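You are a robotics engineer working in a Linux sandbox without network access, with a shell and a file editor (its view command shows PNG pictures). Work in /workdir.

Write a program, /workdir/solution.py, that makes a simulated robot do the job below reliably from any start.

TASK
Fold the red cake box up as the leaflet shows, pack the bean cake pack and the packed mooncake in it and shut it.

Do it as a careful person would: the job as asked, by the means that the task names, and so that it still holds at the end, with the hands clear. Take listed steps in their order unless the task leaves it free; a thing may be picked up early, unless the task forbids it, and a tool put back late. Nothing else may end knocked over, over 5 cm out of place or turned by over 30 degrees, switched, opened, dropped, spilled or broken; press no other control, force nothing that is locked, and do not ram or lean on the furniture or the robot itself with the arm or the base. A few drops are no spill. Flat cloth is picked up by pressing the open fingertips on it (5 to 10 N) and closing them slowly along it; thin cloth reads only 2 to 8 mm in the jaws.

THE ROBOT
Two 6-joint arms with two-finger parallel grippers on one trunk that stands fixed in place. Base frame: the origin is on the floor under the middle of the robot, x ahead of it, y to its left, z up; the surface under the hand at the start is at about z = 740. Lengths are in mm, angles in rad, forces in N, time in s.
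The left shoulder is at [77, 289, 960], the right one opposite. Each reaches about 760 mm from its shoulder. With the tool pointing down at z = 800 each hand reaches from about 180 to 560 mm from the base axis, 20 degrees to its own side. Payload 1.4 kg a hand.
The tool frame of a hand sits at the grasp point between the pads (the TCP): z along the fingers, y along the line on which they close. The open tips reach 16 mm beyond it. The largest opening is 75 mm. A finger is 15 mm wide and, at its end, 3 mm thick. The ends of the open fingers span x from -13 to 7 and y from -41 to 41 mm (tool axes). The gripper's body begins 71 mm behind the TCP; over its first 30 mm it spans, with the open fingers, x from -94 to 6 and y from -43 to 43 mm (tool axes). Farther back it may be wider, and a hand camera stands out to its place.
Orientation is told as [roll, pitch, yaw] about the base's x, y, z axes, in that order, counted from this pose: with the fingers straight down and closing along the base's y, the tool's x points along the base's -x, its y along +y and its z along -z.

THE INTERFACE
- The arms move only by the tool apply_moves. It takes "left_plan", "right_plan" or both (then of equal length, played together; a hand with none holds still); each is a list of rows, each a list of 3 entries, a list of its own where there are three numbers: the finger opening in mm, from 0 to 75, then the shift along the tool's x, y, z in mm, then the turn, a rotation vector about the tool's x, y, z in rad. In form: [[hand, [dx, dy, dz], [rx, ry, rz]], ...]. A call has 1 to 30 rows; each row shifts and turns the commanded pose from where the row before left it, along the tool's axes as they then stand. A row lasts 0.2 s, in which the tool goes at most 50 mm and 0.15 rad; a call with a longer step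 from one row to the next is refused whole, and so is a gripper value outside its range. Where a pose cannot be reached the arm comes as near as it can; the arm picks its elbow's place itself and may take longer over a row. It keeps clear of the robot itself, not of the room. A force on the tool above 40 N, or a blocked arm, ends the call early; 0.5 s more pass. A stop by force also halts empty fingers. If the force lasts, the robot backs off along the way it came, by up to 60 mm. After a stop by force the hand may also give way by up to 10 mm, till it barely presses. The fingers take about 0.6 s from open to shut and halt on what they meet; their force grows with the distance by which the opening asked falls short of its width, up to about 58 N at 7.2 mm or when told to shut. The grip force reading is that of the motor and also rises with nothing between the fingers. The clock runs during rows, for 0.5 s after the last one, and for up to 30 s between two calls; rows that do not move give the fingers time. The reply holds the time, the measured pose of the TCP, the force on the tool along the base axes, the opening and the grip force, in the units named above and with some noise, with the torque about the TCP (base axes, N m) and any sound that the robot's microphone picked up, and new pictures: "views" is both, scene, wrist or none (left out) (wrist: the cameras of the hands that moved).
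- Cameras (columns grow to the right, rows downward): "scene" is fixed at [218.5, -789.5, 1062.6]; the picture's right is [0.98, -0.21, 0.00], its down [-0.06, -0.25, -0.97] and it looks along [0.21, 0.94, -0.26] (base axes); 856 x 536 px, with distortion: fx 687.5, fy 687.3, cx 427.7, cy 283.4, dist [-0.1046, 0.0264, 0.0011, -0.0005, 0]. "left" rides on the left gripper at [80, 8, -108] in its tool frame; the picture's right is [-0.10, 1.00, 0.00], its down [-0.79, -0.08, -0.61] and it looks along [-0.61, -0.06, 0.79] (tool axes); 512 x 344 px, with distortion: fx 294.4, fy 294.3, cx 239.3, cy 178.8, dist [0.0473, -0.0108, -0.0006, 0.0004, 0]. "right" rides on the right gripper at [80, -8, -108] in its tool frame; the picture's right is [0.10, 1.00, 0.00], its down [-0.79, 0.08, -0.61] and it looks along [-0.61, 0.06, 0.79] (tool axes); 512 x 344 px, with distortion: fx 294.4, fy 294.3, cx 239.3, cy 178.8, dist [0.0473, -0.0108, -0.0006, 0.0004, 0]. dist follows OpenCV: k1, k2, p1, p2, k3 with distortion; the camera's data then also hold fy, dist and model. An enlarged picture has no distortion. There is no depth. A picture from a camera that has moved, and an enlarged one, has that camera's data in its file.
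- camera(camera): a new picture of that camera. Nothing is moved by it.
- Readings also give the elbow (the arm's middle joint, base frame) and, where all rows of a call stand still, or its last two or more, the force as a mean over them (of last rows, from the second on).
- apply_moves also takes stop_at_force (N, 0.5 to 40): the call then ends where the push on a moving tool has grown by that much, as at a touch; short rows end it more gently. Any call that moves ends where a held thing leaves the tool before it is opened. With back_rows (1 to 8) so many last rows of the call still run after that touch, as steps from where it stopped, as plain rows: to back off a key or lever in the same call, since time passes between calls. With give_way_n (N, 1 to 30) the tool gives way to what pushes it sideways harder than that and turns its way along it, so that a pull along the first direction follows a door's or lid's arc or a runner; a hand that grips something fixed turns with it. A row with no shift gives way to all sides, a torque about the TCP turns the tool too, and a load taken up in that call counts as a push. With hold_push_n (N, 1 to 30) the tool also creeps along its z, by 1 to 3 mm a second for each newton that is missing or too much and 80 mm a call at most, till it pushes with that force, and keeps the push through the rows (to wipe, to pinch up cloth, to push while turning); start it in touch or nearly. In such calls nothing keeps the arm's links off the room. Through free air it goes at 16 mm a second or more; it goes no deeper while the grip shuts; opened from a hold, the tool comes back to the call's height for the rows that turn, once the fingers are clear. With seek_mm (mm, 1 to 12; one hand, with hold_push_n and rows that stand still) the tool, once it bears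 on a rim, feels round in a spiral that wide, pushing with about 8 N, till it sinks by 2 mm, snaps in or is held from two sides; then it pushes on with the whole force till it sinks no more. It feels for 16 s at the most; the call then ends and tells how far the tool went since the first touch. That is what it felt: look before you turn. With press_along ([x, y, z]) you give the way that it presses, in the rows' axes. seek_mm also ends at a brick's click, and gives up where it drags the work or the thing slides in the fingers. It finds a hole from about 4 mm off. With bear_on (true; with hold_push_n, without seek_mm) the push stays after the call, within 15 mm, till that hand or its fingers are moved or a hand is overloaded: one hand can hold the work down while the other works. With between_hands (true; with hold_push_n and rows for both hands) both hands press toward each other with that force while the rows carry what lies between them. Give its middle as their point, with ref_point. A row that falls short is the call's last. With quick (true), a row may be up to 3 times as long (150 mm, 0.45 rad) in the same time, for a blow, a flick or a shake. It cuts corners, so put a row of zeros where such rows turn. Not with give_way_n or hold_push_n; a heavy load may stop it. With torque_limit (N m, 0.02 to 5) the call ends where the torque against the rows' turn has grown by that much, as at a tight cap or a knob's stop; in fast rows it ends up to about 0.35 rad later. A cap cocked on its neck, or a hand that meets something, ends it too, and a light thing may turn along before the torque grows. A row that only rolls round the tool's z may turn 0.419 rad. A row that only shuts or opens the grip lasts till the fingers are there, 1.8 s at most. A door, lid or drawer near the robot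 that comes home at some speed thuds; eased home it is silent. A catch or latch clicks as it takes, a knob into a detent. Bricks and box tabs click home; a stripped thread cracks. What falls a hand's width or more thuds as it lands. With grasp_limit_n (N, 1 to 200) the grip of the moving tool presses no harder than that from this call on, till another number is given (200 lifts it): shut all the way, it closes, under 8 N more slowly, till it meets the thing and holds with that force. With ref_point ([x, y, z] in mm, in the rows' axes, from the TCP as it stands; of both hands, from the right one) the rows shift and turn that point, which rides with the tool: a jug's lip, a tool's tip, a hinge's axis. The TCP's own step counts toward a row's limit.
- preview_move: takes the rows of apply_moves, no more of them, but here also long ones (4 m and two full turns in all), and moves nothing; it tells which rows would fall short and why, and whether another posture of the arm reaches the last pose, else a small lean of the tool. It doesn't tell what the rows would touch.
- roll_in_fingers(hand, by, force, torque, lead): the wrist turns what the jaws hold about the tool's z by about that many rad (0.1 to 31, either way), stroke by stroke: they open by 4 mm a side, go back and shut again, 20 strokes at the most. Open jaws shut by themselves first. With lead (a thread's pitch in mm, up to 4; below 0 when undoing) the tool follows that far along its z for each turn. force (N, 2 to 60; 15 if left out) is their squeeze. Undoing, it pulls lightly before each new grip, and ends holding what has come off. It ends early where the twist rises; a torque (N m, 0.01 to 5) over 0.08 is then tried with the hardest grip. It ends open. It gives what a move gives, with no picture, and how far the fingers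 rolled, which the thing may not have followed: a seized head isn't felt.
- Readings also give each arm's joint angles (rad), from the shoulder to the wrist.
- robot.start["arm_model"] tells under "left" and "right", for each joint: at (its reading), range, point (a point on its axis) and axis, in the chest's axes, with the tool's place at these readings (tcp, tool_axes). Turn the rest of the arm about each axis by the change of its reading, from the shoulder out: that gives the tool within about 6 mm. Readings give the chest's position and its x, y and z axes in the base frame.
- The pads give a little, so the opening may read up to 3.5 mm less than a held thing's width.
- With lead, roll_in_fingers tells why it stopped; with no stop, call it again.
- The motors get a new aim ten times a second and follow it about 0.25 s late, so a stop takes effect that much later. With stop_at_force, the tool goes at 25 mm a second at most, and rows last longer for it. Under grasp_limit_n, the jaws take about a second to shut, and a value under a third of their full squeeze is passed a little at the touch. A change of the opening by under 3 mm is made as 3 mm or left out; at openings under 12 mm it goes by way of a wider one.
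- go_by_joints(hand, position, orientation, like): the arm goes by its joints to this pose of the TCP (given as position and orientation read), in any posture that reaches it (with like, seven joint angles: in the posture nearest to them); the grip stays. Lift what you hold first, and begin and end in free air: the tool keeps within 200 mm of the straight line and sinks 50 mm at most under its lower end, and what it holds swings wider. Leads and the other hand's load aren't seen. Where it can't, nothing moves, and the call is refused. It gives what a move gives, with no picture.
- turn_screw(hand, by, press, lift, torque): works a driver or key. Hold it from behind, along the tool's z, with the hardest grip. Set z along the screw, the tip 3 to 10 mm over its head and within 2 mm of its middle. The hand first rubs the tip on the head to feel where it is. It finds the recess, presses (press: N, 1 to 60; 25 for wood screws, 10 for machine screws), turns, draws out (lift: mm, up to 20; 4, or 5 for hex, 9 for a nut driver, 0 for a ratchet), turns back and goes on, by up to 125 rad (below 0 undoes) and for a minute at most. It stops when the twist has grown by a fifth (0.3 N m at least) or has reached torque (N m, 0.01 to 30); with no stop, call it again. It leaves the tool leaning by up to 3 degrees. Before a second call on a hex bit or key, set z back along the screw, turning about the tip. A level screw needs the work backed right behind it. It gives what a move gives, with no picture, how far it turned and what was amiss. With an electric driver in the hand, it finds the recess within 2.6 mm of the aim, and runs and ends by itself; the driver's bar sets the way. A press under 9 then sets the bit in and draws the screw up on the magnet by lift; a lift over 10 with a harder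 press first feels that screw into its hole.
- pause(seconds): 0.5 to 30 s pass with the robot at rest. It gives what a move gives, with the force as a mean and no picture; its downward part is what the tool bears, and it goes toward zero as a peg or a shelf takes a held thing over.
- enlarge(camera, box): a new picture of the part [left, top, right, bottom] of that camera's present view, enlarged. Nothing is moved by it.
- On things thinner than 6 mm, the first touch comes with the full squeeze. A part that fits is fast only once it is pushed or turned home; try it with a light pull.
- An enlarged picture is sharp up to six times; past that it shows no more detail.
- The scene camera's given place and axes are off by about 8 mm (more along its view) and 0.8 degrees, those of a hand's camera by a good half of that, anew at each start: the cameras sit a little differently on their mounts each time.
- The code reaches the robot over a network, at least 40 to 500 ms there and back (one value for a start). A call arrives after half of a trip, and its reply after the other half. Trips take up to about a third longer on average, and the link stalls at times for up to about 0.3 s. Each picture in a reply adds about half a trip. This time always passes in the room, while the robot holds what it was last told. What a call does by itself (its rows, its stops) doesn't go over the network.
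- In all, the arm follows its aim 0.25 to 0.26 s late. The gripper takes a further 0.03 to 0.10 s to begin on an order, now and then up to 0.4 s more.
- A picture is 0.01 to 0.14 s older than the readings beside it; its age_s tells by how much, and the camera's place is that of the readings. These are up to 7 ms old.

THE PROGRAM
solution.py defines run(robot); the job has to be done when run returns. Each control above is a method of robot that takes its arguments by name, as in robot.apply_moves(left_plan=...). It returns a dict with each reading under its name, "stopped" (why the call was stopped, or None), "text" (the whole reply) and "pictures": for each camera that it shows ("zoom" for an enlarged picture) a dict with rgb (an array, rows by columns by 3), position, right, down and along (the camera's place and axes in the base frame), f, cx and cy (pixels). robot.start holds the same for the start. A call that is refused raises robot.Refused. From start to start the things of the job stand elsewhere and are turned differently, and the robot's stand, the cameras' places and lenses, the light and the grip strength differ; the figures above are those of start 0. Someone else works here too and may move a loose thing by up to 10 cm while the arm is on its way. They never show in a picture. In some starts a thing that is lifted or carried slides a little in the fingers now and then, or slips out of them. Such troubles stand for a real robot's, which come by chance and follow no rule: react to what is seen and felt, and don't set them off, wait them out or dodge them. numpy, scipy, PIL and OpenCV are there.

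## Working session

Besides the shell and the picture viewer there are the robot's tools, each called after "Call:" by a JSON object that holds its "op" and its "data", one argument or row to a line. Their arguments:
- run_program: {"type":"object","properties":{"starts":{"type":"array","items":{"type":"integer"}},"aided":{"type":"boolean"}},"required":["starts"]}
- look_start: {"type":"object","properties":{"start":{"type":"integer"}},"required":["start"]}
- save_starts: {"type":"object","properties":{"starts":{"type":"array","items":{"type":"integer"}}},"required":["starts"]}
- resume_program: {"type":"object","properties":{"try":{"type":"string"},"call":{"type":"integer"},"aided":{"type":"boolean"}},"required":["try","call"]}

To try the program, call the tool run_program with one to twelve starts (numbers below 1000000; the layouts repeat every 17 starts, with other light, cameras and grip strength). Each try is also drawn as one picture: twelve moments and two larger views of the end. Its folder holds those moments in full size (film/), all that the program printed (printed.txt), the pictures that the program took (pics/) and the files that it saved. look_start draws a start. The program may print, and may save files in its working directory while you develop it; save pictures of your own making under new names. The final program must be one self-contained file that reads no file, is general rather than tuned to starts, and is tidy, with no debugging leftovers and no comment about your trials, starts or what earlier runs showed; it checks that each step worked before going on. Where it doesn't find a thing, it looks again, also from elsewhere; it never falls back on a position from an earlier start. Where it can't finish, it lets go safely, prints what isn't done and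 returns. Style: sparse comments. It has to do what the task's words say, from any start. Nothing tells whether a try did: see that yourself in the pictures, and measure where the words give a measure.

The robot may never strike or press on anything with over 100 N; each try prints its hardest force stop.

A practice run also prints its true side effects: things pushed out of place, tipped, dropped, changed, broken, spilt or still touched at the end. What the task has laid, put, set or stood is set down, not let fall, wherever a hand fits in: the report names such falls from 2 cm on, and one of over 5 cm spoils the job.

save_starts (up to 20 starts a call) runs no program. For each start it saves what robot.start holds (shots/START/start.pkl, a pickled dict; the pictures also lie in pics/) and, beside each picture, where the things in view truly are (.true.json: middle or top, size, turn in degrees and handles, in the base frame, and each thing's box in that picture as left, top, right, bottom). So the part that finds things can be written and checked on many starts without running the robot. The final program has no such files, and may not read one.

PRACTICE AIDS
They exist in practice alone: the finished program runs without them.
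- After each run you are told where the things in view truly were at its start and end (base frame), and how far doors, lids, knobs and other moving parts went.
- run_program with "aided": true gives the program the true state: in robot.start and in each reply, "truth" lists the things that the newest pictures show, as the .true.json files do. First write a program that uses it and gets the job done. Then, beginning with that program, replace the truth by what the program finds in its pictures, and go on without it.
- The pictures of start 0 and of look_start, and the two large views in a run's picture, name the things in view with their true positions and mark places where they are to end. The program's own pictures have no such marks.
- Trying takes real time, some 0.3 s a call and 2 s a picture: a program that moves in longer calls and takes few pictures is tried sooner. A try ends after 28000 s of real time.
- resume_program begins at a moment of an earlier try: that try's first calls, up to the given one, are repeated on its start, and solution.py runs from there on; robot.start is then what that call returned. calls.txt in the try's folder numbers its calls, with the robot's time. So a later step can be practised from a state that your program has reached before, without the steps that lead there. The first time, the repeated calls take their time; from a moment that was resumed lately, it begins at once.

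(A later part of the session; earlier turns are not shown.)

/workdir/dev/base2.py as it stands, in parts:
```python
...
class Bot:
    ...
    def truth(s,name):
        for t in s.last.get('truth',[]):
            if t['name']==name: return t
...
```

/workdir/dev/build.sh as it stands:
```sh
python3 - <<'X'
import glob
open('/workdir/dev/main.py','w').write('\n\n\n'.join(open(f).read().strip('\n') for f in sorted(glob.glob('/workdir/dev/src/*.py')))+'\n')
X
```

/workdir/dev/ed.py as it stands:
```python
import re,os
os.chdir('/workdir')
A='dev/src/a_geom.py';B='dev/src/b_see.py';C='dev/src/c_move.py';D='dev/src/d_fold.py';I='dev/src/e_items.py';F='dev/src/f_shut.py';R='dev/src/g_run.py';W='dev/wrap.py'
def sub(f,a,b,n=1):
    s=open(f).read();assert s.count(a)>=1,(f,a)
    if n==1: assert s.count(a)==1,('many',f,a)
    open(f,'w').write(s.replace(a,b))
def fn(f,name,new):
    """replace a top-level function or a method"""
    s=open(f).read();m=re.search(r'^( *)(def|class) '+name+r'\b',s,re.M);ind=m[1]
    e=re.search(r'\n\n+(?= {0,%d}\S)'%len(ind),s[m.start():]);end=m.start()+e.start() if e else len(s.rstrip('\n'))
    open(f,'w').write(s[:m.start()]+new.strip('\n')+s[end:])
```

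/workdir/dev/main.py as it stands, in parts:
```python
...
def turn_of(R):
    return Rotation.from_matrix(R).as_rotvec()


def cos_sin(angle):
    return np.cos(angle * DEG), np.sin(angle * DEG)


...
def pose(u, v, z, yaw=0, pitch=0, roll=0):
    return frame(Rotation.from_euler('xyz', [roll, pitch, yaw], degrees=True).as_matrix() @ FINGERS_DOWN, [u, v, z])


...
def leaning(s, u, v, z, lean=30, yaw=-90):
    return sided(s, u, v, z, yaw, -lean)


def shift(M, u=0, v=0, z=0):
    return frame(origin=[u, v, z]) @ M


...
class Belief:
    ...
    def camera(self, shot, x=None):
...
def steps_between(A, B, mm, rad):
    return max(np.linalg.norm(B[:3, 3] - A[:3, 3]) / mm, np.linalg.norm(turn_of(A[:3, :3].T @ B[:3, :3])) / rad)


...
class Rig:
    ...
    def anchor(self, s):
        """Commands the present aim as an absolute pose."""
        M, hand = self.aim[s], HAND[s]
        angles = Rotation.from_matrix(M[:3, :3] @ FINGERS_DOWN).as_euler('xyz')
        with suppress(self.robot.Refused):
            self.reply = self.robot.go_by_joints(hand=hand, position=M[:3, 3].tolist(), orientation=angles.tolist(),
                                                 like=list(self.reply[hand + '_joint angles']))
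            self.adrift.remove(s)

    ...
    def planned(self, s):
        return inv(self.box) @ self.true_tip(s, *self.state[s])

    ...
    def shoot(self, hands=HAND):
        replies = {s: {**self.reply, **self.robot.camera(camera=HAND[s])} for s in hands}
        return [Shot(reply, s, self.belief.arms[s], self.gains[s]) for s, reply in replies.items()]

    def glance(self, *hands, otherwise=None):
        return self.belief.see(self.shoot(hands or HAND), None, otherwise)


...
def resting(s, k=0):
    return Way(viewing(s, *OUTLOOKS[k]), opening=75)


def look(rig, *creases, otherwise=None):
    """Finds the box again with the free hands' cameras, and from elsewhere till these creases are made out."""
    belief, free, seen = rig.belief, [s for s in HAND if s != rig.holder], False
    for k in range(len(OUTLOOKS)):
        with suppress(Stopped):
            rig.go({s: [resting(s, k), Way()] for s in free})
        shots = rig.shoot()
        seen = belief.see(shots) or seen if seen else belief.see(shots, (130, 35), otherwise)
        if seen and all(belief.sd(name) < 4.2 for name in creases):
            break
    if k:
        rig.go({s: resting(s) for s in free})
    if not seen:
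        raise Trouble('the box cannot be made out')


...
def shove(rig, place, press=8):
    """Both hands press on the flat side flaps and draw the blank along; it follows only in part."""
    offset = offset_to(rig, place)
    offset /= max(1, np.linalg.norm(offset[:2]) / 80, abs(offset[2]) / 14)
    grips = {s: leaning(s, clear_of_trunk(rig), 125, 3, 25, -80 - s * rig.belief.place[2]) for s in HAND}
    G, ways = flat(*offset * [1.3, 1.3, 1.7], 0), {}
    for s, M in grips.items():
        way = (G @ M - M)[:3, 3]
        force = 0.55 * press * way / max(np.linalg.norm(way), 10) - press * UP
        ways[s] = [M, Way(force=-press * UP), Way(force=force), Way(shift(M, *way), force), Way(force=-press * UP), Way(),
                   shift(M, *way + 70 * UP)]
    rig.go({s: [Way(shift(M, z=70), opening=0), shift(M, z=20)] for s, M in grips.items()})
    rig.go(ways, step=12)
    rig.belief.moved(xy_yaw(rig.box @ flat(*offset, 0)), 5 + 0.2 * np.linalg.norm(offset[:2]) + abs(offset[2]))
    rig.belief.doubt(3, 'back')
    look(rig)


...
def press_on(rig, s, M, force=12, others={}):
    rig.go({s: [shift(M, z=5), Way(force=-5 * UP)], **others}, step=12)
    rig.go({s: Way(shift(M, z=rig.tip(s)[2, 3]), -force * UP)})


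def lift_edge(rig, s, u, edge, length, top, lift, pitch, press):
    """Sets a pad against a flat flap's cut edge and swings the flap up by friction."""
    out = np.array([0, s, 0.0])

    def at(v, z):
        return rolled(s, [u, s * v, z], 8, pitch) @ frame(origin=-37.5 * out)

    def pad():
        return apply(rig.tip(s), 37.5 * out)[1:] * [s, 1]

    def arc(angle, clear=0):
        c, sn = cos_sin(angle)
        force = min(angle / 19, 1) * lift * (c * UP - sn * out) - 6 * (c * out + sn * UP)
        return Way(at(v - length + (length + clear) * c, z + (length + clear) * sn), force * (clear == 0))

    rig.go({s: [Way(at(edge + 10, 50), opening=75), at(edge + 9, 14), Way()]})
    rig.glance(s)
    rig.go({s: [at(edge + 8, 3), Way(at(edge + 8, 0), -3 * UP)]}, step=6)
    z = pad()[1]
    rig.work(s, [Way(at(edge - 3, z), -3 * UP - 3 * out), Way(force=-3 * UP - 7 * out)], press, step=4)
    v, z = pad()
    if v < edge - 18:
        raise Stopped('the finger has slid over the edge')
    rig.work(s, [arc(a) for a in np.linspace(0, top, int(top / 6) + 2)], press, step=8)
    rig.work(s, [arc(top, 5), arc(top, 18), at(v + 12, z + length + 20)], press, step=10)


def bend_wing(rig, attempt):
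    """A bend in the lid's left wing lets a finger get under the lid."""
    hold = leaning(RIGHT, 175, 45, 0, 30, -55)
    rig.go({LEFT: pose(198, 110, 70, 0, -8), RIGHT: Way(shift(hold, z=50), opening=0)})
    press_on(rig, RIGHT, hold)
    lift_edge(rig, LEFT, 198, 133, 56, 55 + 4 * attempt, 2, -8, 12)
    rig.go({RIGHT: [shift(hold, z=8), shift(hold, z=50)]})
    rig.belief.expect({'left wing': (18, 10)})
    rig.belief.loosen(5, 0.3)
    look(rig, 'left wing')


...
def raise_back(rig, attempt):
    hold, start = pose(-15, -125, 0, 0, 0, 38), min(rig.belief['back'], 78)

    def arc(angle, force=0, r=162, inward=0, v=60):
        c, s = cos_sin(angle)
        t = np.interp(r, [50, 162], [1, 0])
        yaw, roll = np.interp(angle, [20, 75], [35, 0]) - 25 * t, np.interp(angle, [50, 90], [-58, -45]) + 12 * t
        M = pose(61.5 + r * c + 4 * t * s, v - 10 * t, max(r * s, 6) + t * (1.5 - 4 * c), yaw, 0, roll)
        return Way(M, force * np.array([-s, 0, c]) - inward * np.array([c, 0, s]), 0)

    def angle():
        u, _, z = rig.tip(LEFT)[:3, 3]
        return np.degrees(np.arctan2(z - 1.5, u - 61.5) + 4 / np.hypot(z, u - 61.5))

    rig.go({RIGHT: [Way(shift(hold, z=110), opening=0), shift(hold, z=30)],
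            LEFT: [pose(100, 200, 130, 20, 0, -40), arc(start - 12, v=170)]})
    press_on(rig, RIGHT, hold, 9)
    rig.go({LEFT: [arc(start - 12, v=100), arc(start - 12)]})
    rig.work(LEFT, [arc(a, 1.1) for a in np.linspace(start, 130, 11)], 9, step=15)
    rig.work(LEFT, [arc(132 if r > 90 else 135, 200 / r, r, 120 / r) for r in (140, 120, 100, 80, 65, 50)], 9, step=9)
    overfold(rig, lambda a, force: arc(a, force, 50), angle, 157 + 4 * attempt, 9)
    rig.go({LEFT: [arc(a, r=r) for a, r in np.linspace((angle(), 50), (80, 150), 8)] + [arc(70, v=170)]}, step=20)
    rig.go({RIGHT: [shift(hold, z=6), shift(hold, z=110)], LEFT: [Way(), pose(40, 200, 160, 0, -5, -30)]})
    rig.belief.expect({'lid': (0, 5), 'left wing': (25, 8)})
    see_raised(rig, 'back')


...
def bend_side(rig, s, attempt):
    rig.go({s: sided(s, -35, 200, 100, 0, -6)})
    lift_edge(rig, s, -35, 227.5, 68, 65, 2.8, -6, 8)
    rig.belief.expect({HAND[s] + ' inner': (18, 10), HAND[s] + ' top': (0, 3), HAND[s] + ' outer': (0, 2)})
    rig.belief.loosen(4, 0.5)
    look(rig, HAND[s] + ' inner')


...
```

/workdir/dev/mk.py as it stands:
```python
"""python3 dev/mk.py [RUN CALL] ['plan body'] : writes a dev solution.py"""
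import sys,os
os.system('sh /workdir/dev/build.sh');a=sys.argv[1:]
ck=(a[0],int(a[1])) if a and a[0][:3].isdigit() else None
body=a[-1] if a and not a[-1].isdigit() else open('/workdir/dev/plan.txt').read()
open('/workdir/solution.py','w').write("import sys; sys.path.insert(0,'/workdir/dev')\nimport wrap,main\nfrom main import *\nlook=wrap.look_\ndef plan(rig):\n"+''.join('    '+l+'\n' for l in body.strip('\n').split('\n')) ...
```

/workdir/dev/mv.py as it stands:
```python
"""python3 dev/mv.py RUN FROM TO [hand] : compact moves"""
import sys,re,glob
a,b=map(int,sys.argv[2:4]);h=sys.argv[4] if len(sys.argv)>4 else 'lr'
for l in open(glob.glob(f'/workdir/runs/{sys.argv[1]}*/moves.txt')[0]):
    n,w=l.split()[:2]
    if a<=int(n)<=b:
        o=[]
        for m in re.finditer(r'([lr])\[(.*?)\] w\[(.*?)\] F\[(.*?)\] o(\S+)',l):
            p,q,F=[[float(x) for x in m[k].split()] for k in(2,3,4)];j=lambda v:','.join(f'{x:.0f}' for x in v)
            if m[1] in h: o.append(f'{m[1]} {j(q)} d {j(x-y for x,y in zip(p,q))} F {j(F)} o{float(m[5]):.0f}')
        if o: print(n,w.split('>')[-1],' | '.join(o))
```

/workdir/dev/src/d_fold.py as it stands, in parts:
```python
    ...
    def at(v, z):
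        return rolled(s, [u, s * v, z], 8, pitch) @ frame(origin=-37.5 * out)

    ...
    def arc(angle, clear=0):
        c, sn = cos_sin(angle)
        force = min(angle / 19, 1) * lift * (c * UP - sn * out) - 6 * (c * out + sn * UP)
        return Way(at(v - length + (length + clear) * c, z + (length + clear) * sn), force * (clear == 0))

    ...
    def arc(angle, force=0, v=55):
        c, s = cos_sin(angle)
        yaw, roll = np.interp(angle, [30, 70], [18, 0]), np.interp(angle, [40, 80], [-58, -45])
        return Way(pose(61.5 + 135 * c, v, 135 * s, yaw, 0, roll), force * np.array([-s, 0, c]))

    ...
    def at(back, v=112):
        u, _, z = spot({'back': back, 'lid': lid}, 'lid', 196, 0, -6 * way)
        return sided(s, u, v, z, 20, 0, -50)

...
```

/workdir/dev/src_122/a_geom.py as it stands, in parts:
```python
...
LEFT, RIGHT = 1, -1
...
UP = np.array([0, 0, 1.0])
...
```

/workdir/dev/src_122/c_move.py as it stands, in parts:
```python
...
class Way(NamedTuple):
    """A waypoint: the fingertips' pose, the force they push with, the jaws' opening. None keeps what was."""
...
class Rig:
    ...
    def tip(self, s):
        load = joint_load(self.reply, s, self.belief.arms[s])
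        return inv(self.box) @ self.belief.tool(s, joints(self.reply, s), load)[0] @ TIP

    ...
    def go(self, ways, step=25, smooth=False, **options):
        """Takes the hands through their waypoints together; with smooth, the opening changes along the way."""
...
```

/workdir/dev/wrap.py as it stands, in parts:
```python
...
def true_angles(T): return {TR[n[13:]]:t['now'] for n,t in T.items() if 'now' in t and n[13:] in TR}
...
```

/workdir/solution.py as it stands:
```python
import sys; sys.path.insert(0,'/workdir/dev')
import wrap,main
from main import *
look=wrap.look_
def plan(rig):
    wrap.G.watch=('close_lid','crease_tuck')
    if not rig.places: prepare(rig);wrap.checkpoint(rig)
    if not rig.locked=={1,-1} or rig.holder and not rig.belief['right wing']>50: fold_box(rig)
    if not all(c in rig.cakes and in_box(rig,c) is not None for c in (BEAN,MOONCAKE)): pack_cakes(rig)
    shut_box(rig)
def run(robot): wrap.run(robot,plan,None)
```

```bash
cd /workdir; python3 - <<'EOF'
exec(open('dev/ed.py').read())
sub(C,"""        with suppress(Stopped):
            rig.go({s: [resting(s, k), Way()] for s in free})
        shots = rig.shoot()
""","""        with suppress(Stopped):
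            rig.go({s: [resting(s, k), Way()] for s in free})
            for s in free:
                if steps_between(rig.planned(s), rig.tip(s), 5, 0.06) > 1:
                    rig.anchor(s)
        shots = rig.shoot()
""")
sub(C,"self.adrift.remove(s)","self.adrift.discard(s)")
sub(D,"def lift_edge(rig, s, u, edge, length, top, lift, pitch, press):","def lift_edge(rig, s, u, edge, length, top, lift, pitch, press, attempt):")
sub(D,"""    rig.go({s: [Way(at(edge + 10, 50), opening=75), at(edge + 9, 14), Way()]})
    rig.glance(s)
    rig.go({s: [at(edge + 8, 3), Way(at(edge + 8, 0), -3 * UP)]}, step=6)
""","""    beside = edge + 8 + 4 * attempt
    rig.go({s: [Way(at(beside + 2, 50), opening=75), at(beside + 1, 14), Way()]})
    rig.glance(s)
    rig.go({s: [at(beside, 3), Way(at(beside, 0), -3 * UP)]}, step=6)
""")
sub(D,"55 + 4 * attempt, 2, -8, 12)","55 + 4 * attempt, 2, -8, 12, attempt)")
sub(D,"68, 65, 2.8, -6, 8)","68, 65, 2.8, -6, 8, attempt)")
sub(D,"""    rig.go({s: [Way(shift(M, z=70), opening=0), shift(M, z=20)] for s, M in grips.items()})
    rig.go(ways, step=12)
""","""    rig.go({s: [Way(shift(M, z=70), opening=0), shift(M, z=20)] for s, M in grips.items()})
    rig.go({s: [M, Way(force=-2 * UP)] for s, M in grips.items()}, step=5)
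    rig.go(ways, step=12)
""")
sub(D,"ways[s] = [M, Way(force=-press * UP),","ways[s] = [Way(force=-press * UP),")
sub(D,"max(r * s, 6) + t * (1.5 - 4 * c)","max(r * s, 10) + t * (1.5 - 4 * c)")
sub(D,"rig.go({LEFT: [arc(start - 12, v=100), arc(start - 12)]})","rig.go({LEFT: [arc(start - 12, v=100), arc(start - 12)]}, step=15)")
EOF
python3 dev/mk.py 122_start150 77 "drag_blank(rig, rig.places[0]);calibrate(rig)
for what, crease, least, step, place in (('bending the wing', 'left wing', 12, bend_wing, rig.places[0]), ('bending the back wall', 'back', 18, bend_back, rig.places[0]),('bending the front wall', 'front', 16, bend_front, rig.places[1])):
    def attempt(number):
        drag_blank(rig, place, 14, 7)
        step(rig, number)
    ensure(rig, what, lambda: rig.belief[crease] > least, attempt, 5)"
```

```text
(no output)
```

Call:
{"op": "resume_program", "data": {
  "try": "122_start150",
  "call": 77,
  "aided": true
}}

```text
start 150: the program ran to its end; ended at 360 s after 119 calls; force stops 0; side effects: none; picture: runs/123_start150/film.png
truly, at the start (base frame, mm): red cake box middle [288.0, 208.0, 741.0], turned -67.0 degrees; bean cake pack middle [301.0, -202.0, 750.0], turned 52.0 degrees; red cake box inside top [291.0, 210.0, 743.0], turned -67.0 degrees; packed mooncake middle [252.0, -75.0, 751.0], turned 11.0 degrees; red cake box right front ear middle [244.0, 68.0, 741.0], turned to -0.0 degrees (shut 90.0, open 0.0); red cake box right inner wall middle [364.0, 27.0, 741.0], turned to 0.0 degrees (shut 90.0, open 0.0); red cake box right wall top middle [349.0, 60.0, 741.0], turned to 0.0 degrees (shut 90.0, open 0.0); red cake box right outer wall middle [335.0, 95.0, 741.0], turned to 0.0 degrees (shut 90.0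, open 0.0); red cake box back wall middle [376.0, 245.0, 741.0], turned to -0.0 degrees (shut 90.0, open 0.0); red cake box left back ear middle [331.0, 348.0, 741.0], turned to 0.0 degrees (shut 90.0, open 0.0); red cake box left outer wall middle [241.0, 321.0, 741.0], turned to 0.0 degrees (shut 90.0, open 0.0); red cake box left wall top middle [226.0, 355.0, 741.0], turned to 0.0 degrees (shut 90.0, open 0.0); red cake box lid middle [463.0, 281.0, 741.0], turned to -0.0 degrees (shut 90.0, open 0.0); red cake box left lid wing middle [424.0, 376.0, 741.0], turned to 0.0 degrees (shut 90.0, open 0.0); red cake box front wall middle [200.0, 171.0, 741.0], turned to 0.0 degrees (shut 90.0, open 0.0); red cake box right back ear middle [418.0, 141.0, 741.0], turned to 0.0 degrees (shut 90.0, open 0.0)
truly, at the end (base frame, mm): red cake box middle [357.0, 198.0, 742.0], turned -116.0 degrees; bean cake pack middle [394.0, -258.0, 750.0], turned -1.0 degrees; red cake box inside top [361.0, 197.0, 743.0], turned -116.0 degrees; packed mooncake middle [497.0, -289.0, 751.0], turned -90.0 degrees; red cake box left front ear middle [322.0, 340.0, 752.0], turned to 0.0 degrees (shut 90.0, open 0.0); red cake box right inner wall middle [272.0, 21.0, 742.0], turned to 0.0 degrees (shut 90.0, open 0.0); red cake box front wall middle [273.0, 239.0, 752.0], turned to 18.6 degrees (shut 90.0, open 0.0); red cake box left outer wall middle [410.0, 309.0, 742.0], turned to 0.2 degrees (shut 90.0, open 0.0); red cake box right wall top middle [288.0, 54.0, 742.0], turned to 0.2 degrees (shut 90.0, open 0.0); red cake box left wall top middle [426.0, 342.0, 742.0], turned to 0.2 degrees (shut 90.0, open 0.0); red cake box left inner wall middle [442.0, 375.0, 742.0], turned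 to 0.0 degrees (shut 90.0, open 0.0); red cake box right outer wall middle [304.0, 88.0, 742.0], turned to 0.4 degrees (shut 90.0, open 0.0); red cake box right back ear middle [392.0, 57.0, 751.0], turned to 0.0 degrees (shut 90.0, open 0.0); red cake box left back ear middle [489.0, 260.0, 752.0], turned to 3.5 degrees (shut 90.0, open 0.0); red cake box right lid wing middle [480.0, 25.0, 772.0], turned to 0.1 degrees (shut 90.0, open 0.0); red cake box right front ear middle [225.0, 137.0, 752.0], turned to 1.1 degrees (shut 90.0, open 0.0)
truly, parts that move: red cake box right front ear turns from 90 (shut) to 0 (open) degrees: -0 at the start, -0 to 1.6 on the way, 1.1 at the end; red cake box right inner wall turns from 90 (shut) to 0 (open) degrees: 0 at the start, 0 to 0 on the way, 0 at the end; red cake box right wall top turns from 90 (shut) to 0 (open) degrees: 0 at the start, 0 to 0.2 on the way, 0.2 at the end; red cake box right outer wall turns from 90 (shut) to 0 (open) degrees: 0 at the start, 0 to 2.1 on the way, 0.4 at the end; red cake box back wall turns from 90 (shut) to 0 (open) degrees: -0 at the start, -0 to 58.4 on the way, 16.3 at the end; red cake box left back ear turns from 90 (shut) to 0 (open) degrees: 0 at the start, -0.1 to 6.6 on the way, 3.5 at the end; red cake box left outer wall turns from 90 (shut) to 0 (open) degrees: 0 at the start, -0.2 to 0.2 on the way, 0.2 at the end; red cake box left wall top turns from 90 (shut) to 0 (open) degrees: 0 at the start, 0 to 0.2 on the way, 0.2 at the end
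calls 196 t 360.2 real 300
```

```bash
cd /workdir; grep -v calibrate runs/123_start150/log.txt | cut -c1-200; python3 dev/mv.py 123_start150 77 135 l | grep -v calibrate; grep go_by runs/123_start150/calls.txt
```

```text
84 drag_blank>shove>look lr  468/480 [279 140   0] d[-9  6  1] 0s
127 bend_wing>lift_edge>glance l  64/75 [278 139   0] d[-10   5   1] 0s
135 bend_wing>look lr  464/480 [280 138  -0] d[-8  4  1] lwin:20? 1s
137 bend_back>glance l  91/95 [279 138  -0] d[-9  4  1] lwin:20 0s
146 bend_back>look lr  471/511 [288 137  -9] d[-8  5  1] back:22? lwin:25? 5s
153 drag_blank>shove>look lr  498/562 [365 135   1] d[-8  6  1] back:19? lwin:25 3s
163 bend_front>look lr  477/540 [354 168 -17] d[-8  6  1] front:13 back:17? lbe:1 lwin:26? 4s
169 drag_blank>shove>look lr  476/549 [367 141  -1] d[-9  7  1] front:13 back:17? lbe:1 lwin:26 3s
179 bend_front>look lr  486/544 [348 176 -20] d[-10   6   1] front:16 back:15? lbe:1 lwin:26? 4s
186 drag_blank>shove>look lr  472/542 [362 147  -4] d[-10   6   1] front:16 back:16? lid:-3? lbe:1 lwin:26 3s
196 bend_front>look lr  475/548 [346 202 -25] d[-11   4   1] front:20 back:14? lid:-3? lbe:1 lwin:26? 5s
78 shove l 1,125,24 d 8,-6,0 F -1,-0,-3 o0
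79 shove l 0,125,3 d 8,-6,3 F 2,-1,-10 o0
80 shove l 23,78,73 d 8,-2,1 F 0,-1,1 o0
81 look l -70,187,213 d 6,-1,-2 F 1,0,2 o75
123 bend_wing l 199,110,71 d -1,-1,-2 F 4,-0,1 o75
126 lift_edge l 198,105,19 d 3,1,2 F -2,-1,0 o75
128 lift_edge l 198,104,5 d -1,2,0 F 0,-0,-4 o75
129 lift_edge l 198,93,5 d -1,4,1 F 0,-8,-5 o75
130 lift_edge l 198,74,52 d -2,6,-5 F 1,-5,-2 o75
131 lift_edge l 198,109,82 d 0,2,-2 F -2,-0,1 o75
133 look l -70,187,213 d 1,1,0 F -0,1,0 o75
2 3.0 s go_by_joints
3 3.7 s go_by_joints
69 86.1 s go_by_joints
70 86.9 s go_by_joints
82 112.7 s go_by_joints
184 329.4 s go_by_joints
```

```bash
cd /workdir; cat > /tmp/cnt.py <<'EOF'
import re,glob,sys,collections
keys=['bend_wing>look','bend_back>look','bend_front>look','raise_front>see_raised','raise_back>see_raised','fold_ear>look','bend_side>look','bend_outer>look','nudge_back>look','tilt_front>look','lock_side>look','flatten_wing>look','fold_wing>look','fold_tuck>look','crease_tuck>look','press_lid>look','shove>look']
print(' '*13,*[k[:9].ljust(9) for k in keys])
for pat in sys.argv[1:]:
  for f in sorted(glob.glob(f'runs/{pat}_*/log.txt')):
    L=[l for l in open(f) if re.match(r'\d+ \S+ l?r? ',l)]
    o=[]
    for k in keys:
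        n=0;last=-9
        for l in L:
            c,w=l.split()[:2]
            if k in w:
                if int(c)-last>5: n+=1
                last=int(c)
        o.append(str(n).ljust(9))
    print(f[5:17].ljust(13),*o)
EOF
python3 /tmp/cnt.py 118 119 122; grep -h "bend_front>look" runs/122_*/log.txt runs/119_*/log.txt | cut -c1-110
```

```text
              bend_wing bend_back bend_fron raise_fro raise_bac fold_ear> bend_side bend_oute nudge_bac tilt_fron lock_side flatten_w fold_wing fold_tuck crease_tu press_lid shove>loo
118_start114  1         1         1         0         0         4         2         1         1         1         2         1         2         1         1         1         3        
118_start115  1         1         1         0         0         4         2         1         1         0         2         1         2         1         1         1         3        
118_start116  1         1         1         0         0         4         2         1         1         1         2         1         2         1         1         1         3        
118_start117  1         1         1         0         0         4         2         1         1         1         2         1         2         1         1         1         3        
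118_start118  1         0         1         0         0         4         2         1         1         0         2         1         0         0         0         0         3        
118_start119  1         1         1         0         0         4         2         1         1         0         2         1         2         1         1         1         4        
118_start121  1         1         1         0         0         0         0         0         0         0         0         0         0         0         0         0         5        
118_start123  1         1         2         0         0         4         2         1         1         0         2         1         2         1         1         1         4        
118_start124  1         1         1         0         0         4         2         1         1         1         2         1         2         1         1         1         2        
118_start126  1         1         1         0         0         4         2         1         1         0         2         1         2         1         1         1         3        
118_start127  1         1         1         0         0         4         2         1         1         1         2         1         2         1         1         1         3        
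118_start144  1         1         1         0         0         4         2         1         1         1         2         2         2         1         1         1         3        
119_start128  1         1         1         2         1         5         2         1         1         0         2         1         2         1         1         1         4        
119_start129  1         1         2         1         1         4         2         1         1         1         2         1         2         1         2         1         4        
119_start130  1         1         1         2         1         4         2         1         1         1         2         1         2         1         1         1         3        
119_start131  1         1         1         1         1         4         2         1         1         1         2         1         2         1         2         1         3        
119_start132  1         1         0         0         0         0         0         0         0         0         0         0         0         0         0         0         2        
119_start133  1         1         2         1         1         4         2         1         1         1         2         1         2         1         1         1         4        
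119_start134  1         1         1         2         1         4         2         1         1         1         2         1         2         1         1         1         2        
119_start135  1         0         1         2         1         4         2         1         1         1         2         1         2         1         1         1         4        
119_start136  1         1         1         2         1         4         2         1         1         1         2         1         2         1         1         1         3        
119_start137  1         1         1         1         1         4         2         1         1         0         2         1         2         1         1         1         3        
119_start138  1         1         1         0         0         0         0         0         0         0         0         0         0         0         0         0         3        
119_start139  1         1         1         2         1         4         2         1         1         0         2         1         2         1         2         1         4        
122_start132  1         1         2         1         1         4         2         1         2         0         2         1         2         1         1         1         4        
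122_start138  1         1         1         1         1         4         2         1         1         0         2         1         2         1         1         1         4        
122_start140  1         1         3         2         1         5         2         1         1         1         2         1         2         1         1         1         7        
122_start141  1         1         1         2         1         4         2         1         5         1         2         1         2         1         1         1         4        
122_start142  1         1         2         1         1         4         2         1         1         1         2         1         2         1         1         1         3        
122_start143  1         1         1         1         1         4         2         1         1         0         2         1         2         1         1         1         3        
122_start145  1         1         1         1         1         4         2         1         1         0         2         1         2         1         1         1         3        
122_start146  1         1         1         2         1         4         2         1         1         1         2         1         2         1         1         1         4        
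122_start147  1         1         1         2         1         4         2         1         1         1         2         1         2         1         1         1         3        
122_start148  1         1         2         1         1         5         2         1         1         1         2         1         2         1         1         1         4        
122_start150  0         0         0         0         0         0         0         0         0         0         0         0         0         0         0         0         2        
122_start152  1         1         1         2         1         4         2         1         1         0         2         1         2         1         1         1         3        
148 bend_front>look lr  466/528 [468 120  -9] d[-2  5  1] front:12 back:13 lbe:0(4) lwin:25? 8s
163 bend_front>look lr  423/517 [467 126  -8] d[-3  6  1] front:24 back:7(14) lid:-3? lbe:11(5) lwin:25? 26s
167 bend_front>look lr  373/490 [442 149  -8] d[11 -2  0] front:25 back:8(14) lwin:24? 9s
178 bend_front>look lr  423/506 [350 179 -21] d[-10  -3  -1] front:13 back:16? lbe:0(3) lwin:25? 10s
208 bend_front>look lr  424/499 [351 204 -29] d[-10  -1  -1] front:15 back:16? lbe:1(4) lwin:26? 8s
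228 bend_front>look lr  404/488 [353 161 -16] d[-10  -3  -1] front:20 back:17? lid:-3? lbe:2 lwin:27? 12s
119 bend_front>look lr  455/497 [374 133 -10] d[15 -4 -1] front:23 back:17? lwin:25? 4s
132 bend_front>look lr  477/552 [358 178 -20] d[-3 -2 -0] front:13 back:18? lbe:0(3) lwin:26? 13s
152 bend_front>look lr  454/523 [357 176 -16] d[-4 -1 -0] front:16 back:16? lbe:0(3) lwin:26? 10s
133 bend_front>look lr  450/496 [419  81 -11] d[  3 -10  -2] front:21 back:14? lwin:25? 4s
142 bend_front>look lr  465/529 [380 122 -10] d[ 4  0 -0] front:22 back:16? lwin:25? 5s
161 bend_front>look lr  443/517 [376 131  -8] d[-13   2   1] tilt9 T8 front:17 back:10(14) lbe:1 lwin:25? 8s
122 bend_front>look lr  407/482 [372 113 -11] d[-1  6  1] front:22 back:18? lwin:25? 9s
103 bend_front>look lr  460/525 [352 149 -18] d[-9 -2 -0] front:12 back:18? lbe:0(4) lwin:25? 6s
118 bend_front>look lr  425/494 [355 146 -16] d[-9 -2  1] front:26 back:17? lbe:0(4) lwin:26? 6s
156 bend_front>look lr  491/544 [372 116 -10] d[-15  -7  -2] front:23 back:15? lwin:25? 4s
162 bend_front>look lr  462/498 [381 124 -10] d[ 3  0 -1] front:22 back:15? lwin:26? 26s
145 bend_front>look lr  434/534 [378 126 -10] d[-14   2   1] front:15 back:13? lwin:25? 18s
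160 bend_front>look lr  388/482 [373 142 -10] d[-14   3   1] front:22 back:13? tuck:-5? lbe:0(4) lwin:26? 44s
109 bend_front>look lr  508/560 [363 110 -14] d[-0  6  0] front:21 back:16? lwin:25? 9s
103 bend_front>look lr  428/523 [353 127 -15] d[-9  1  1] front:26 back:13? tuck:-11? lbe:0(4) lwin:25? 13s
160 bend_front>look lr  443/518 [352 179 -16] d[-9  4  1] front:15~2 back:15? lwin:25? 11s
175 bend_front>look lr  438/515 [345 192 -20] d[-8  4  1] front:17~2 back:14? lid:-3? lwin:25? 25s
128 bend_front>look lr  504/554 [363 143 -18] d[-0 -9 -1] front:16 back:14? lwin:25? 7s
190 bend_front>look lr  457/505 [337 126  10] d[-16  -6  -2] front:23 back:23? lwin:26 31s
124 bend_front>look lr  524/568 [380 117 -11] d[-7  2  1] front:17 back:13? lwin:25? 4s
121 bend_front>look lr  444/496 [383  98 -10] d[  2 -11  -2] front:22 back:15? lwin:25? 7s
166 bend_front>look lr NO 1/611 [367 137  -1] d[ 168 -393 -147] tilt11 front:24~10? back:16~7? lwin:25? 50s
169 bend_front>look lr NO 0/661 [367 137  -1] d[ 168 -393 -147] tilt11 front:24~10? back:16~7? lwin:25? 110s
172 bend_front>look lr NO 0/594 [367 137  -1] d[ 168 -393 -147] tilt11 front:24~10? back:16~7? lwin:25? 49s
175 bend_front>look lr NO 0/540 [367 137  -1] d[ 168 -393 -147] tilt11 front:24~10? back:16~7? lwin:25? 38s
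109 bend_front>look lr  376/437 [425  85  -9] d[ 2 -2  0] front:21 back:14 lwin:25? 6s
```

```bash
cd /workdir; cat > /tmp/plan_b.txt <<'EOF'
attempt=0
hold, back, top = leaning(RIGHT, -98, 35, 0, 32), rig.belief['back'], 60 + 4 * attempt
def arc(tilt, angle, force=0, v=58):
    (c, s), (c2, s2) = cos_sin(tilt), cos_sin(tilt + angle)
    yaw, roll = np.interp(tilt + angle, [45, 90], [28, 0]), np.interp(tilt + angle, [50, 90], [-60, -45])
    return Way(pose(-61.5 + 123 * c + 90 * c2, v, max(123 * s + 90 * s2, 6), yaw, 0, roll), force * np.array([-s2, 0, c2]), 0)
def tell(t):
    rig.robot.camera(camera='scene');T=wrap.G.truth['red cake box'];A=wrap.true_angles(wrap.G.truth)
    wrap.log(t,T['centre'],T['yaw'],T['tilt'],*[f'{n}:{A[n]:.0f}' for n in ('front','back','lid') if n in A],*[f'{HAND[s][0]}{rig.tip(s)[:3,3].round()} F{(-rig.box[:3,:3].T@rig.reply[HAND[s]+"_force"]).round()}' for s in HAND])
rig.go({RIGHT: [Way(), Way(shift(hold, z=50), opening=0)], LEFT: [pose(110, 200, 120, 10, 0, -35), arc(0, back - 16, v=170)]})
press_on(rig, RIGHT, hold, others={LEFT: [arc(0, back - 16, v=100), arc(0, back - 16)]});tell('held')
rig.go({LEFT: [arc(0, back - 4)]},step=15)
for t in np.linspace(10, top, 6):
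    rig.go({LEFT:arc(t, back + min(t, 22) - 4, 1)}, step=15);tell(f'up{t}')
for t in np.linspace(top - 10, 20, 4):
    rig.go({LEFT: arc(t, back - 4)}, step=20);tell(f'down{t}')
rig.go({RIGHT: [shift(hold, z=z) for z in (5, 15, 30, 70)],
        LEFT: [arc(12, back - 4), arc(5, back - 6), arc(0, back - 16), arc(0, back - 16, v=170)]}, step=15);tell('end')
EOF
python3 dev/mk.py 123_start150 153 "$(cat /tmp/plan_b.txt)"
```

```text
(no output)
```

Call:
{"op": "resume_program", "data": {
  "try": "123_start150",
  "call": 153,
  "aided": true
}}

```text
start 150: the program ran to its end; ended at 263 s after 27 calls; force stops 0; side effects: none; picture: runs/124_start150/film.png
truly, at the start (base frame, mm): red cake box middle [288.0, 208.0, 741.0], turned -67.0 degrees; bean cake pack middle [301.0, -202.0, 750.0], turned 52.0 degrees; red cake box inside top [291.0, 210.0, 743.0], turned -67.0 degrees; packed mooncake middle [252.0, -75.0, 751.0], turned 11.0 degrees; red cake box right front ear middle [244.0, 68.0, 741.0], turned to -0.0 degrees (shut 90.0, open 0.0); red cake box right inner wall middle [364.0, 27.0, 741.0], turned to 0.0 degrees (shut 90.0, open 0.0); red cake box right wall top middle [349.0, 60.0, 741.0], turned to 0.0 degrees (shut 90.0, open 0.0); red cake box right outer wall middle [335.0, 95.0, 741.0], turned to 0.0 degrees (shut 90.0, open 0.0); red cake box back wall middle [376.0, 245.0, 741.0], turned to -0.0 degrees (shut 90.0, open 0.0); red cake box left back ear middle [331.0, 348.0, 741.0], turned to 0.0 degrees (shut 90.0, open 0.0); red cake box left outer wall middle [241.0, 321.0, 741.0], turned to 0.0 degrees (shut 90.0, open 0.0); red cake box left wall top middle [226.0, 355.0, 741.0], turned to 0.0 degrees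 (shut 90.0, open 0.0); red cake box lid middle [463.0, 281.0, 741.0], turned to -0.0 degrees (shut 90.0, open 0.0); red cake box left lid wing middle [424.0, 376.0, 741.0], turned to 0.0 degrees (shut 90.0, open 0.0); red cake box front wall middle [200.0, 171.0, 741.0], turned to 0.0 degrees (shut 90.0, open 0.0); red cake box right back ear middle [418.0, 141.0, 741.0], turned to 0.0 degrees (shut 90.0, open 0.0)
truly, at the end (base frame, mm): red cake box middle [354.0, 173.0, 742.0], turned -110.0 degrees; bean cake pack middle [394.0, -258.0, 750.0], turned -1.0 degrees; red cake box inside top [358.0, 172.0, 743.0], turned -110.0 degrees; packed mooncake middle [497.0, -289.0, 751.0], turned -90.0 degrees; red cake box left back ear middle [478.0, 248.0, 753.0], turned to 2.8 degrees (shut 90.0, open 0.0); red cake box right front ear middle [229.0, 98.0, 750.0], turned to 1.3 degrees (shut 90.0, open 0.0); red cake box right outer wall middle [313.0, 58.0, 742.0], turned to 0.4 degrees (shut 90.0, open 0.0); red cake box right wall top middle [301.0, 22.0, 742.0], turned to 0.1 degrees (shut 90.0, open 0.0); red cake box left inner wall middle [420.0, 358.0, 742.0], turned to 0.0 degrees (shut 90.0, open 0.0); red cake box left wall top middle [407.0, 324.0, 742.0], turned to 0.2 degrees (shut 90.0, open 0.0); red cake box left lid wing middle [560.0, 206.0, 786.0], turned to 26.8 degrees (shut 90.0, open 0.0); red cake box right inner wall middle [288.0, -12.0, 742.0], turned to 0.0 degrees (shut 90.0, open 0.0); red cake box left outer wall middle [395.0, 289.0, 742.0], turned to 0.1 degrees (shut 90.0, open 0.0); red cake box front wall middle [265.0, 205.0, 749.0], turned to 13.7 degrees (shut 90.0, open 0.0); red cake box right back ear middle [404.0, 36.0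, 752.0], turned to 0.0 degrees (shut 90.0, open 0.0); red cake box back wall middle [443.0, 142.0, 752.0], turned to 17.9 degrees (shut 90.0, open 0.0)
truly, parts that move: red cake box right front ear turns from 90 (shut) to 0 (open) degrees: -0 at the start, -0 to 1.5 on the way, 1.3 at the end; red cake box right inner wall turns from 90 (shut) to 0 (open) degrees: 0 at the start, 0 to 0 on the way, 0 at the end; red cake box right wall top turns from 90 (shut) to 0 (open) degrees: 0 at the start, 0 to 0.2 on the way, 0.1 at the end; red cake box right outer wall turns from 90 (shut) to 0 (open) degrees: 0 at the start, 0 to 2.3 on the way, 0.4 at the end; red cake box back wall turns from 90 (shut) to 0 (open) degrees: -0 at the start, -0 to 58.4 on the way, 17.9 at the end; red cake box left back ear turns from 90 (shut) to 0 (open) degrees: 0 at the start, 0 to 18.5 on the way, 2.8 at the end; red cake box left outer wall turns from 90 (shut) to 0 (open) degrees: 0 at the start, -0.1 to 0.2 on the way, 0.1 at the end; red cake box left wall top turns from 90 (shut) to 0 (open) degrees: 0 at the start, 0 to 0.2 on the way, 0.2 at the end
calls 180 t 262.8 real 40
```

```bash
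cd /workdir; cut -c1-200 runs/124_start150/log.txt; ls runs/124_start150/pics | grep png | tail -12
```

```text
157 held [374.0, 126.0, 742.0] -92.0 0 front:-0 back:18 lid:-1 l[158.  70.   4.] F[-3. -3.  2.] r[-101.  -36.    6.] F[  0.  -1. -13.]
160 up10.0 [373.0, 124.0, 758.0] -92.0 15 front:15 back:29 lid:-4 l[134.  67.  67.] F[-2. -2.  2.] r[-101.  -36.    6.] F[  1.   1. -15.]
162 up20.0 [369.0, 122.0, 772.0] -93.0 29 front:29 back:30 lid:-5 l[104.  65. 106.] F[-1. -1.  4.] r[-100.  -37.    7.] F[  1.   2. -15.]
164 up30.0 [363.0, 120.0, 784.0] -94.0 41 front:41 back:23 lid:-8 l[ 79.  63. 136.] F[ 2. -1.  3.] r[-98. -37.   7.] F[ -1.   2. -16.]
166 up40.0 [355.0, 119.0, 793.0] -95.0 52 front:51 back:16 lid:-13 l[ 58.  65. 160.] F[-2. -2.  3.] r[-99. -37.   7.] F[  1.   1. -16.]
168 up50.0 [345.0, 119.0, 799.0] -95.0 63 front:62 back:11 lid:-23 l[ 34.  68. 177.] F[-3. -3.  3.] r[-98. -38.   8.] F[  0.   2. -16.]
170 up60.0 [348.0, 117.0, 798.0] -96.0 62 front:61 back:26 lid:-11 l[ -8.  69. 186.] F[-5. -4.  2.] r[-97. -38.   8.] F[ -0.   2. -16.]
172 down50.0 [363.0, 112.0, 788.0] -99.0 48 front:48 back:23 lid:-10 l[ 53.  62. 166.] F[ 0. -0.  2.] r[-97. -39.   6.] F[ -1.   0. -12.]
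174 down40.0 [383.0, 108.0, 745.0] -99.0 3 front:3 back:18 l[ 86.  61. 153.] F[-0.  1. -0.] r[-97. -39.   6.] F[ -1.   0. -11.]
176 down30.0 [383.0, 108.0, 745.0] -99.0 3 front:3 back:18 lid:-7 l[108.  59. 126.] F[ 1. -0. -2.] r[-96. -39.   6.] F[ -1.   0. -12.]
178 down20.0 [383.0, 108.0, 745.0] -99.0 3 front:3 back:18 lid:-7 l[127.  58.  94.] F[2. 1. 0.] r[-97. -39.   6.] F[ -0.   1. -12.]
180 end [354.0, 173.0, 742.0] -110.0 0 front:14 back:18 l[150. 169.   5.] F[2. 1. 1.] r[-99. -37.  69.] F[0. 0. 1.]
190_scene.png
193_scene.png
195_scene.png
197_scene.png
199_scene.png
201_scene.png
203_scene.png
205_scene.png
207_scene.png
209_scene.png
211_scene.png
213_scene.png
```

```bash
cd /workdir; python3 - <<'EOF'
s=open('/tmp/plan_b.txt').read()
s=s.replace("pose(-61.5 + 123 * c + 90 * c2, v, max","pose(-61.5 + 123 * c + 90 * c2, v - np.interp(tilt, [15, 50], [0, 22]), max")
open('/tmp/plan_c.txt','w').write(s)
EOF
python3 dev/mk.py 123_start150 153 "$(cat /tmp/plan_c.txt)"
```

```text
(no output)
```

Call:
{"op": "resume_program", "data": {
  "try": "123_start150",
  "call": 153,
  "aided": true
}}

```text
start 150: the program ran to its end; ended at 263 s after 27 calls; force stops 0; side effects: none; picture: runs/125_start150/film.png
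truly, at the start (base frame, mm): red cake box middle [288.0, 208.0, 741.0], turned -67.0 degrees; bean cake pack middle [301.0, -202.0, 750.0], turned 52.0 degrees; red cake box inside top [291.0, 210.0, 743.0], turned -67.0 degrees; packed mooncake middle [252.0, -75.0, 751.0], turned 11.0 degrees; red cake box right front ear middle [244.0, 68.0, 741.0], turned to -0.0 degrees (shut 90.0, open 0.0); red cake box right inner wall middle [364.0, 27.0, 741.0], turned to 0.0 degrees (shut 90.0, open 0.0); red cake box right wall top middle [349.0, 60.0, 741.0], turned to 0.0 degrees (shut 90.0, open 0.0); red cake box right outer wall middle [335.0, 95.0, 741.0], turned to 0.0 degrees (shut 90.0, open 0.0); red cake box back wall middle [376.0, 245.0, 741.0], turned to -0.0 degrees (shut 90.0, open 0.0); red cake box left back ear middle [331.0, 348.0, 741.0], turned to 0.0 degrees (shut 90.0, open 0.0); red cake box left outer wall middle [241.0, 321.0, 741.0], turned to 0.0 degrees (shut 90.0, open 0.0); red cake box left wall top middle [226.0, 355.0, 741.0], turned to 0.0 degrees (shut 90.0, open 0.0); red cake box lid middle [463.0, 281.0, 741.0], turned to -0.0 degrees (shut 90.0, open 0.0); red cake box left lid wing middle [424.0, 376.0, 741.0], turned to 0.0 degrees (shut 90.0, open 0.0); red cake box front wall middle [200.0, 171.0, 741.0], turned to 0.0 degrees (shut 90.0, open 0.0); red cake box right back ear middle [418.0, 141.0, 741.0], turned to 0.0 degrees (shut 90.0, open 0.0)
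truly, at the end (base frame, mm): red cake box middle [380.0, 108.0, 741.0], turned -106.0 degrees; bean cake pack middle [394.0, -258.0, 750.0], turned -1.0 degrees; red cake box inside top [383.0, 107.0, 743.0], turned -106.0 degrees; packed mooncake middle [497.0, -289.0, 751.0], turned -90.0 degrees; red cake box left inner wall middle [435.0, 297.0, 742.0], turned to 0.0 degrees (shut 90.0, open 0.0); red cake box right front ear middle [259.0, 27.0, 753.0], turned to 1.2 degrees (shut 90.0, open 0.0); red cake box front wall middle [290.0, 135.0, 752.0], turned to 18.8 degrees (shut 90.0, open 0.0); red cake box left wall top middle [425.0, 262.0, 742.0], turned to 0.2 degrees (shut 90.0, open 0.0); red cake box left back ear middle [499.0, 190.0, 755.0], turned to 4.9 degrees (shut 90.0, open 0.0); red cake box left outer wall middle [414.0, 226.0, 742.0], turned to 0.2 degrees (shut 90.0, open 0.0); red cake box right outer wall middle [345.0, -9.0, 742.0], turned to 0.2 degrees (shut 90.0, open 0.0); red cake box right wall top middle [334.0, -45.0, 742.0], turned to 0.1 degrees (shut 90.0, open 0.0); red cake box left lid wing middle [583.0, 153.0, 788.0], turned to 25.3 degrees (shut 90.0, open 0.0); red cake box right inner wall middle [324.0, -80.0, 742.0], turned to 0.0 degrees (shut 90.0, open 0.0); red cake box left front ear middle [323.0, 242.0, 752.0], turned to 0.0 degrees (shut 90.0, open 0.0); red cake box right back ear middle [436.0, -26.0, 753.0], turned to 0.0 degrees (shut 90.0, open 0.0)
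truly, parts that move: red cake box right front ear turns from 90 (shut) to 0 (open) degrees: -0 at the start, -0 to 3 on the way, 1.2 at the end; red cake box right inner wall turns from 90 (shut) to 0 (open) degrees: 0 at the start, 0 to 0 on the way, 0 at the end; red cake box right wall top turns from 90 (shut) to 0 (open) degrees: 0 at the start, 0 to 0.2 on the way, 0.1 at the end; red cake box right outer wall turns from 90 (shut) to 0 (open) degrees: 0 at the start, 0 to 2.5 on the way, 0.2 at the end; red cake box back wall turns from 90 (shut) to 0 (open) degrees: -0 at the start, -0 to 28.3 on the way, 18.9 at the end; red cake box left back ear turns from 90 (shut) to 0 (open) degrees: 0 at the start, 0 to 21.2 on the way, 4.9 at the end; red cake box left outer wall turns from 90 (shut) to 0 (open) degrees: 0 at the start, 0 to 0.5 on the way, 0.2 at the end; red cake box left wall top turns from 90 (shut) to 0 (open) degrees: 0 at the start, 0 to 0.2 on the way, 0.2 at the end
calls 180 t 262.9 real 43
```

```bash
cd /workdir; cut -c1-200 runs/125_start150/log.txt
```

```text
157 held [374.0, 125.0, 742.0] -92.0 0 front:-0 back:18 lid:-1 l[158.  70.   3.] F[-4. -4.  2.] r[-101.  -36.    6.] F[  1.   1. -15.]
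160 up10.0 [373.0, 124.0, 758.0] -92.0 15 front:15 back:28 lid:-4 l[134.  67.  66.] F[-3. -2.  4.] r[-99. -36.   7.] F[  0.   2. -16.]
162 up20.0 [369.0, 121.0, 772.0] -94.0 30 front:29 back:28 lid:-6 l[104.  62. 105.] F[-1. -2.  4.] r[-99. -36.   6.] F[  1.   3. -17.]
164 up30.0 [363.0, 117.0, 785.0] -95.0 42 front:42 back:20 lid:-10 l[ 83.  57. 137.] F[-4. -2.  3.] r[-98. -37.   8.] F[  0.   2. -17.]
166 up40.0 [356.0, 114.0, 794.0] -97.0 54 front:53 back:12 lid:-16 l[ 63.  53. 160.] F[-2. -3.  3.] r[-96. -38.   8.] F[  0.   2. -18.]
168 up50.0 [349.0, 112.0, 803.0] -98.0 63 front:60 back:12 lid:-28 l[ 40.  51. 179.] F[-4. -4.  3.] r[-96. -39.   9.] F[  1.   4. -20.]
170 up60.0 [339.0, 113.0, 808.0] -98.0 72 front:69 back:12 lid:-39 l[ 11.  53. 192.] F[-6. -7. -1.] r[-96. -39.   9.] F[  1.   4. -19.]
172 down50.0 [359.0, 106.0, 795.0] -102.0 57 front:56 back:20 lid:-19 l[ 59.  43. 168.] F[ 1. -2. -0.] r[-95. -41.   7.] F[  0.   2. -14.]
174 down40.0 [371.0, 103.0, 783.0] -102.0 42 front:41 back:24 lid:-16 l[ 87.  47. 150.] F[-1. -2.  0.] r[-94. -41.   6.] F[ -1.   3. -15.]
176 down30.0 [387.0, 100.0, 749.0] -102.0 7 front:7 back:19 lid:-16 l[108.  49. 126.] F[ 0.  1. -1.] r[-95. -41.   6.] F[  0.   1. -13.]
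178 down20.0 [387.0, 100.0, 749.0] -102.0 7 front:7 back:19 lid:-16 l[127.  56.  94.] F[ 3.  0. -0.] r[-95. -41.   6.] F[  0.   1. -15.]
180 end [380.0, 108.0, 741.0] -106.0 0 front:19 l[150. 168.   7.] F[ 3.  3. -2.] r[-98. -38.  69.] F[-1. -0.  1.]
```

```bash
cd /workdir; python3 - <<'EOF'
s=open('/tmp/plan_b.txt').read()
s=s.replace("pose(-61.5 + 123 * c + 90 * c2, v, max","pose(-61.5 + 123 * c + 90 * c2, v - np.interp(tilt, [15, 50], [0, 10]), max").replace("[45, 90], [28, 0]","[20, 60], [28, 0]")
s=s.replace("""for n in ('front','back','lid') if""","""for n in ('front','back','lid','left wing','left back ear') if""").replace("wrap.log(t,","wrap.log(t,round(np.degrees(np.linalg.norm(turn_of(inv(rig.tip(LEFT))[:3,:3]@W[0][:3,:3])))),")
s=s.replace("def tell(t):","W=[np.eye(4)]\ndef tell(t):").replace("    rig.go({LEFT:arc(t, back + min(t, 22) - 4, 1)}, step=15)","    W[0]=arc(t, back + min(t, 22) - 4, 1).pose;rig.go({LEFT:arc(t, back + min(t, 22) - 4, 1)}, step=15)")
open('/tmp/plan_c.txt','w').write(s)
EOF
python3 dev/mk.py 123_start150 153 "$(cat /tmp/plan_c.txt)"
```

```text
(no output)
```

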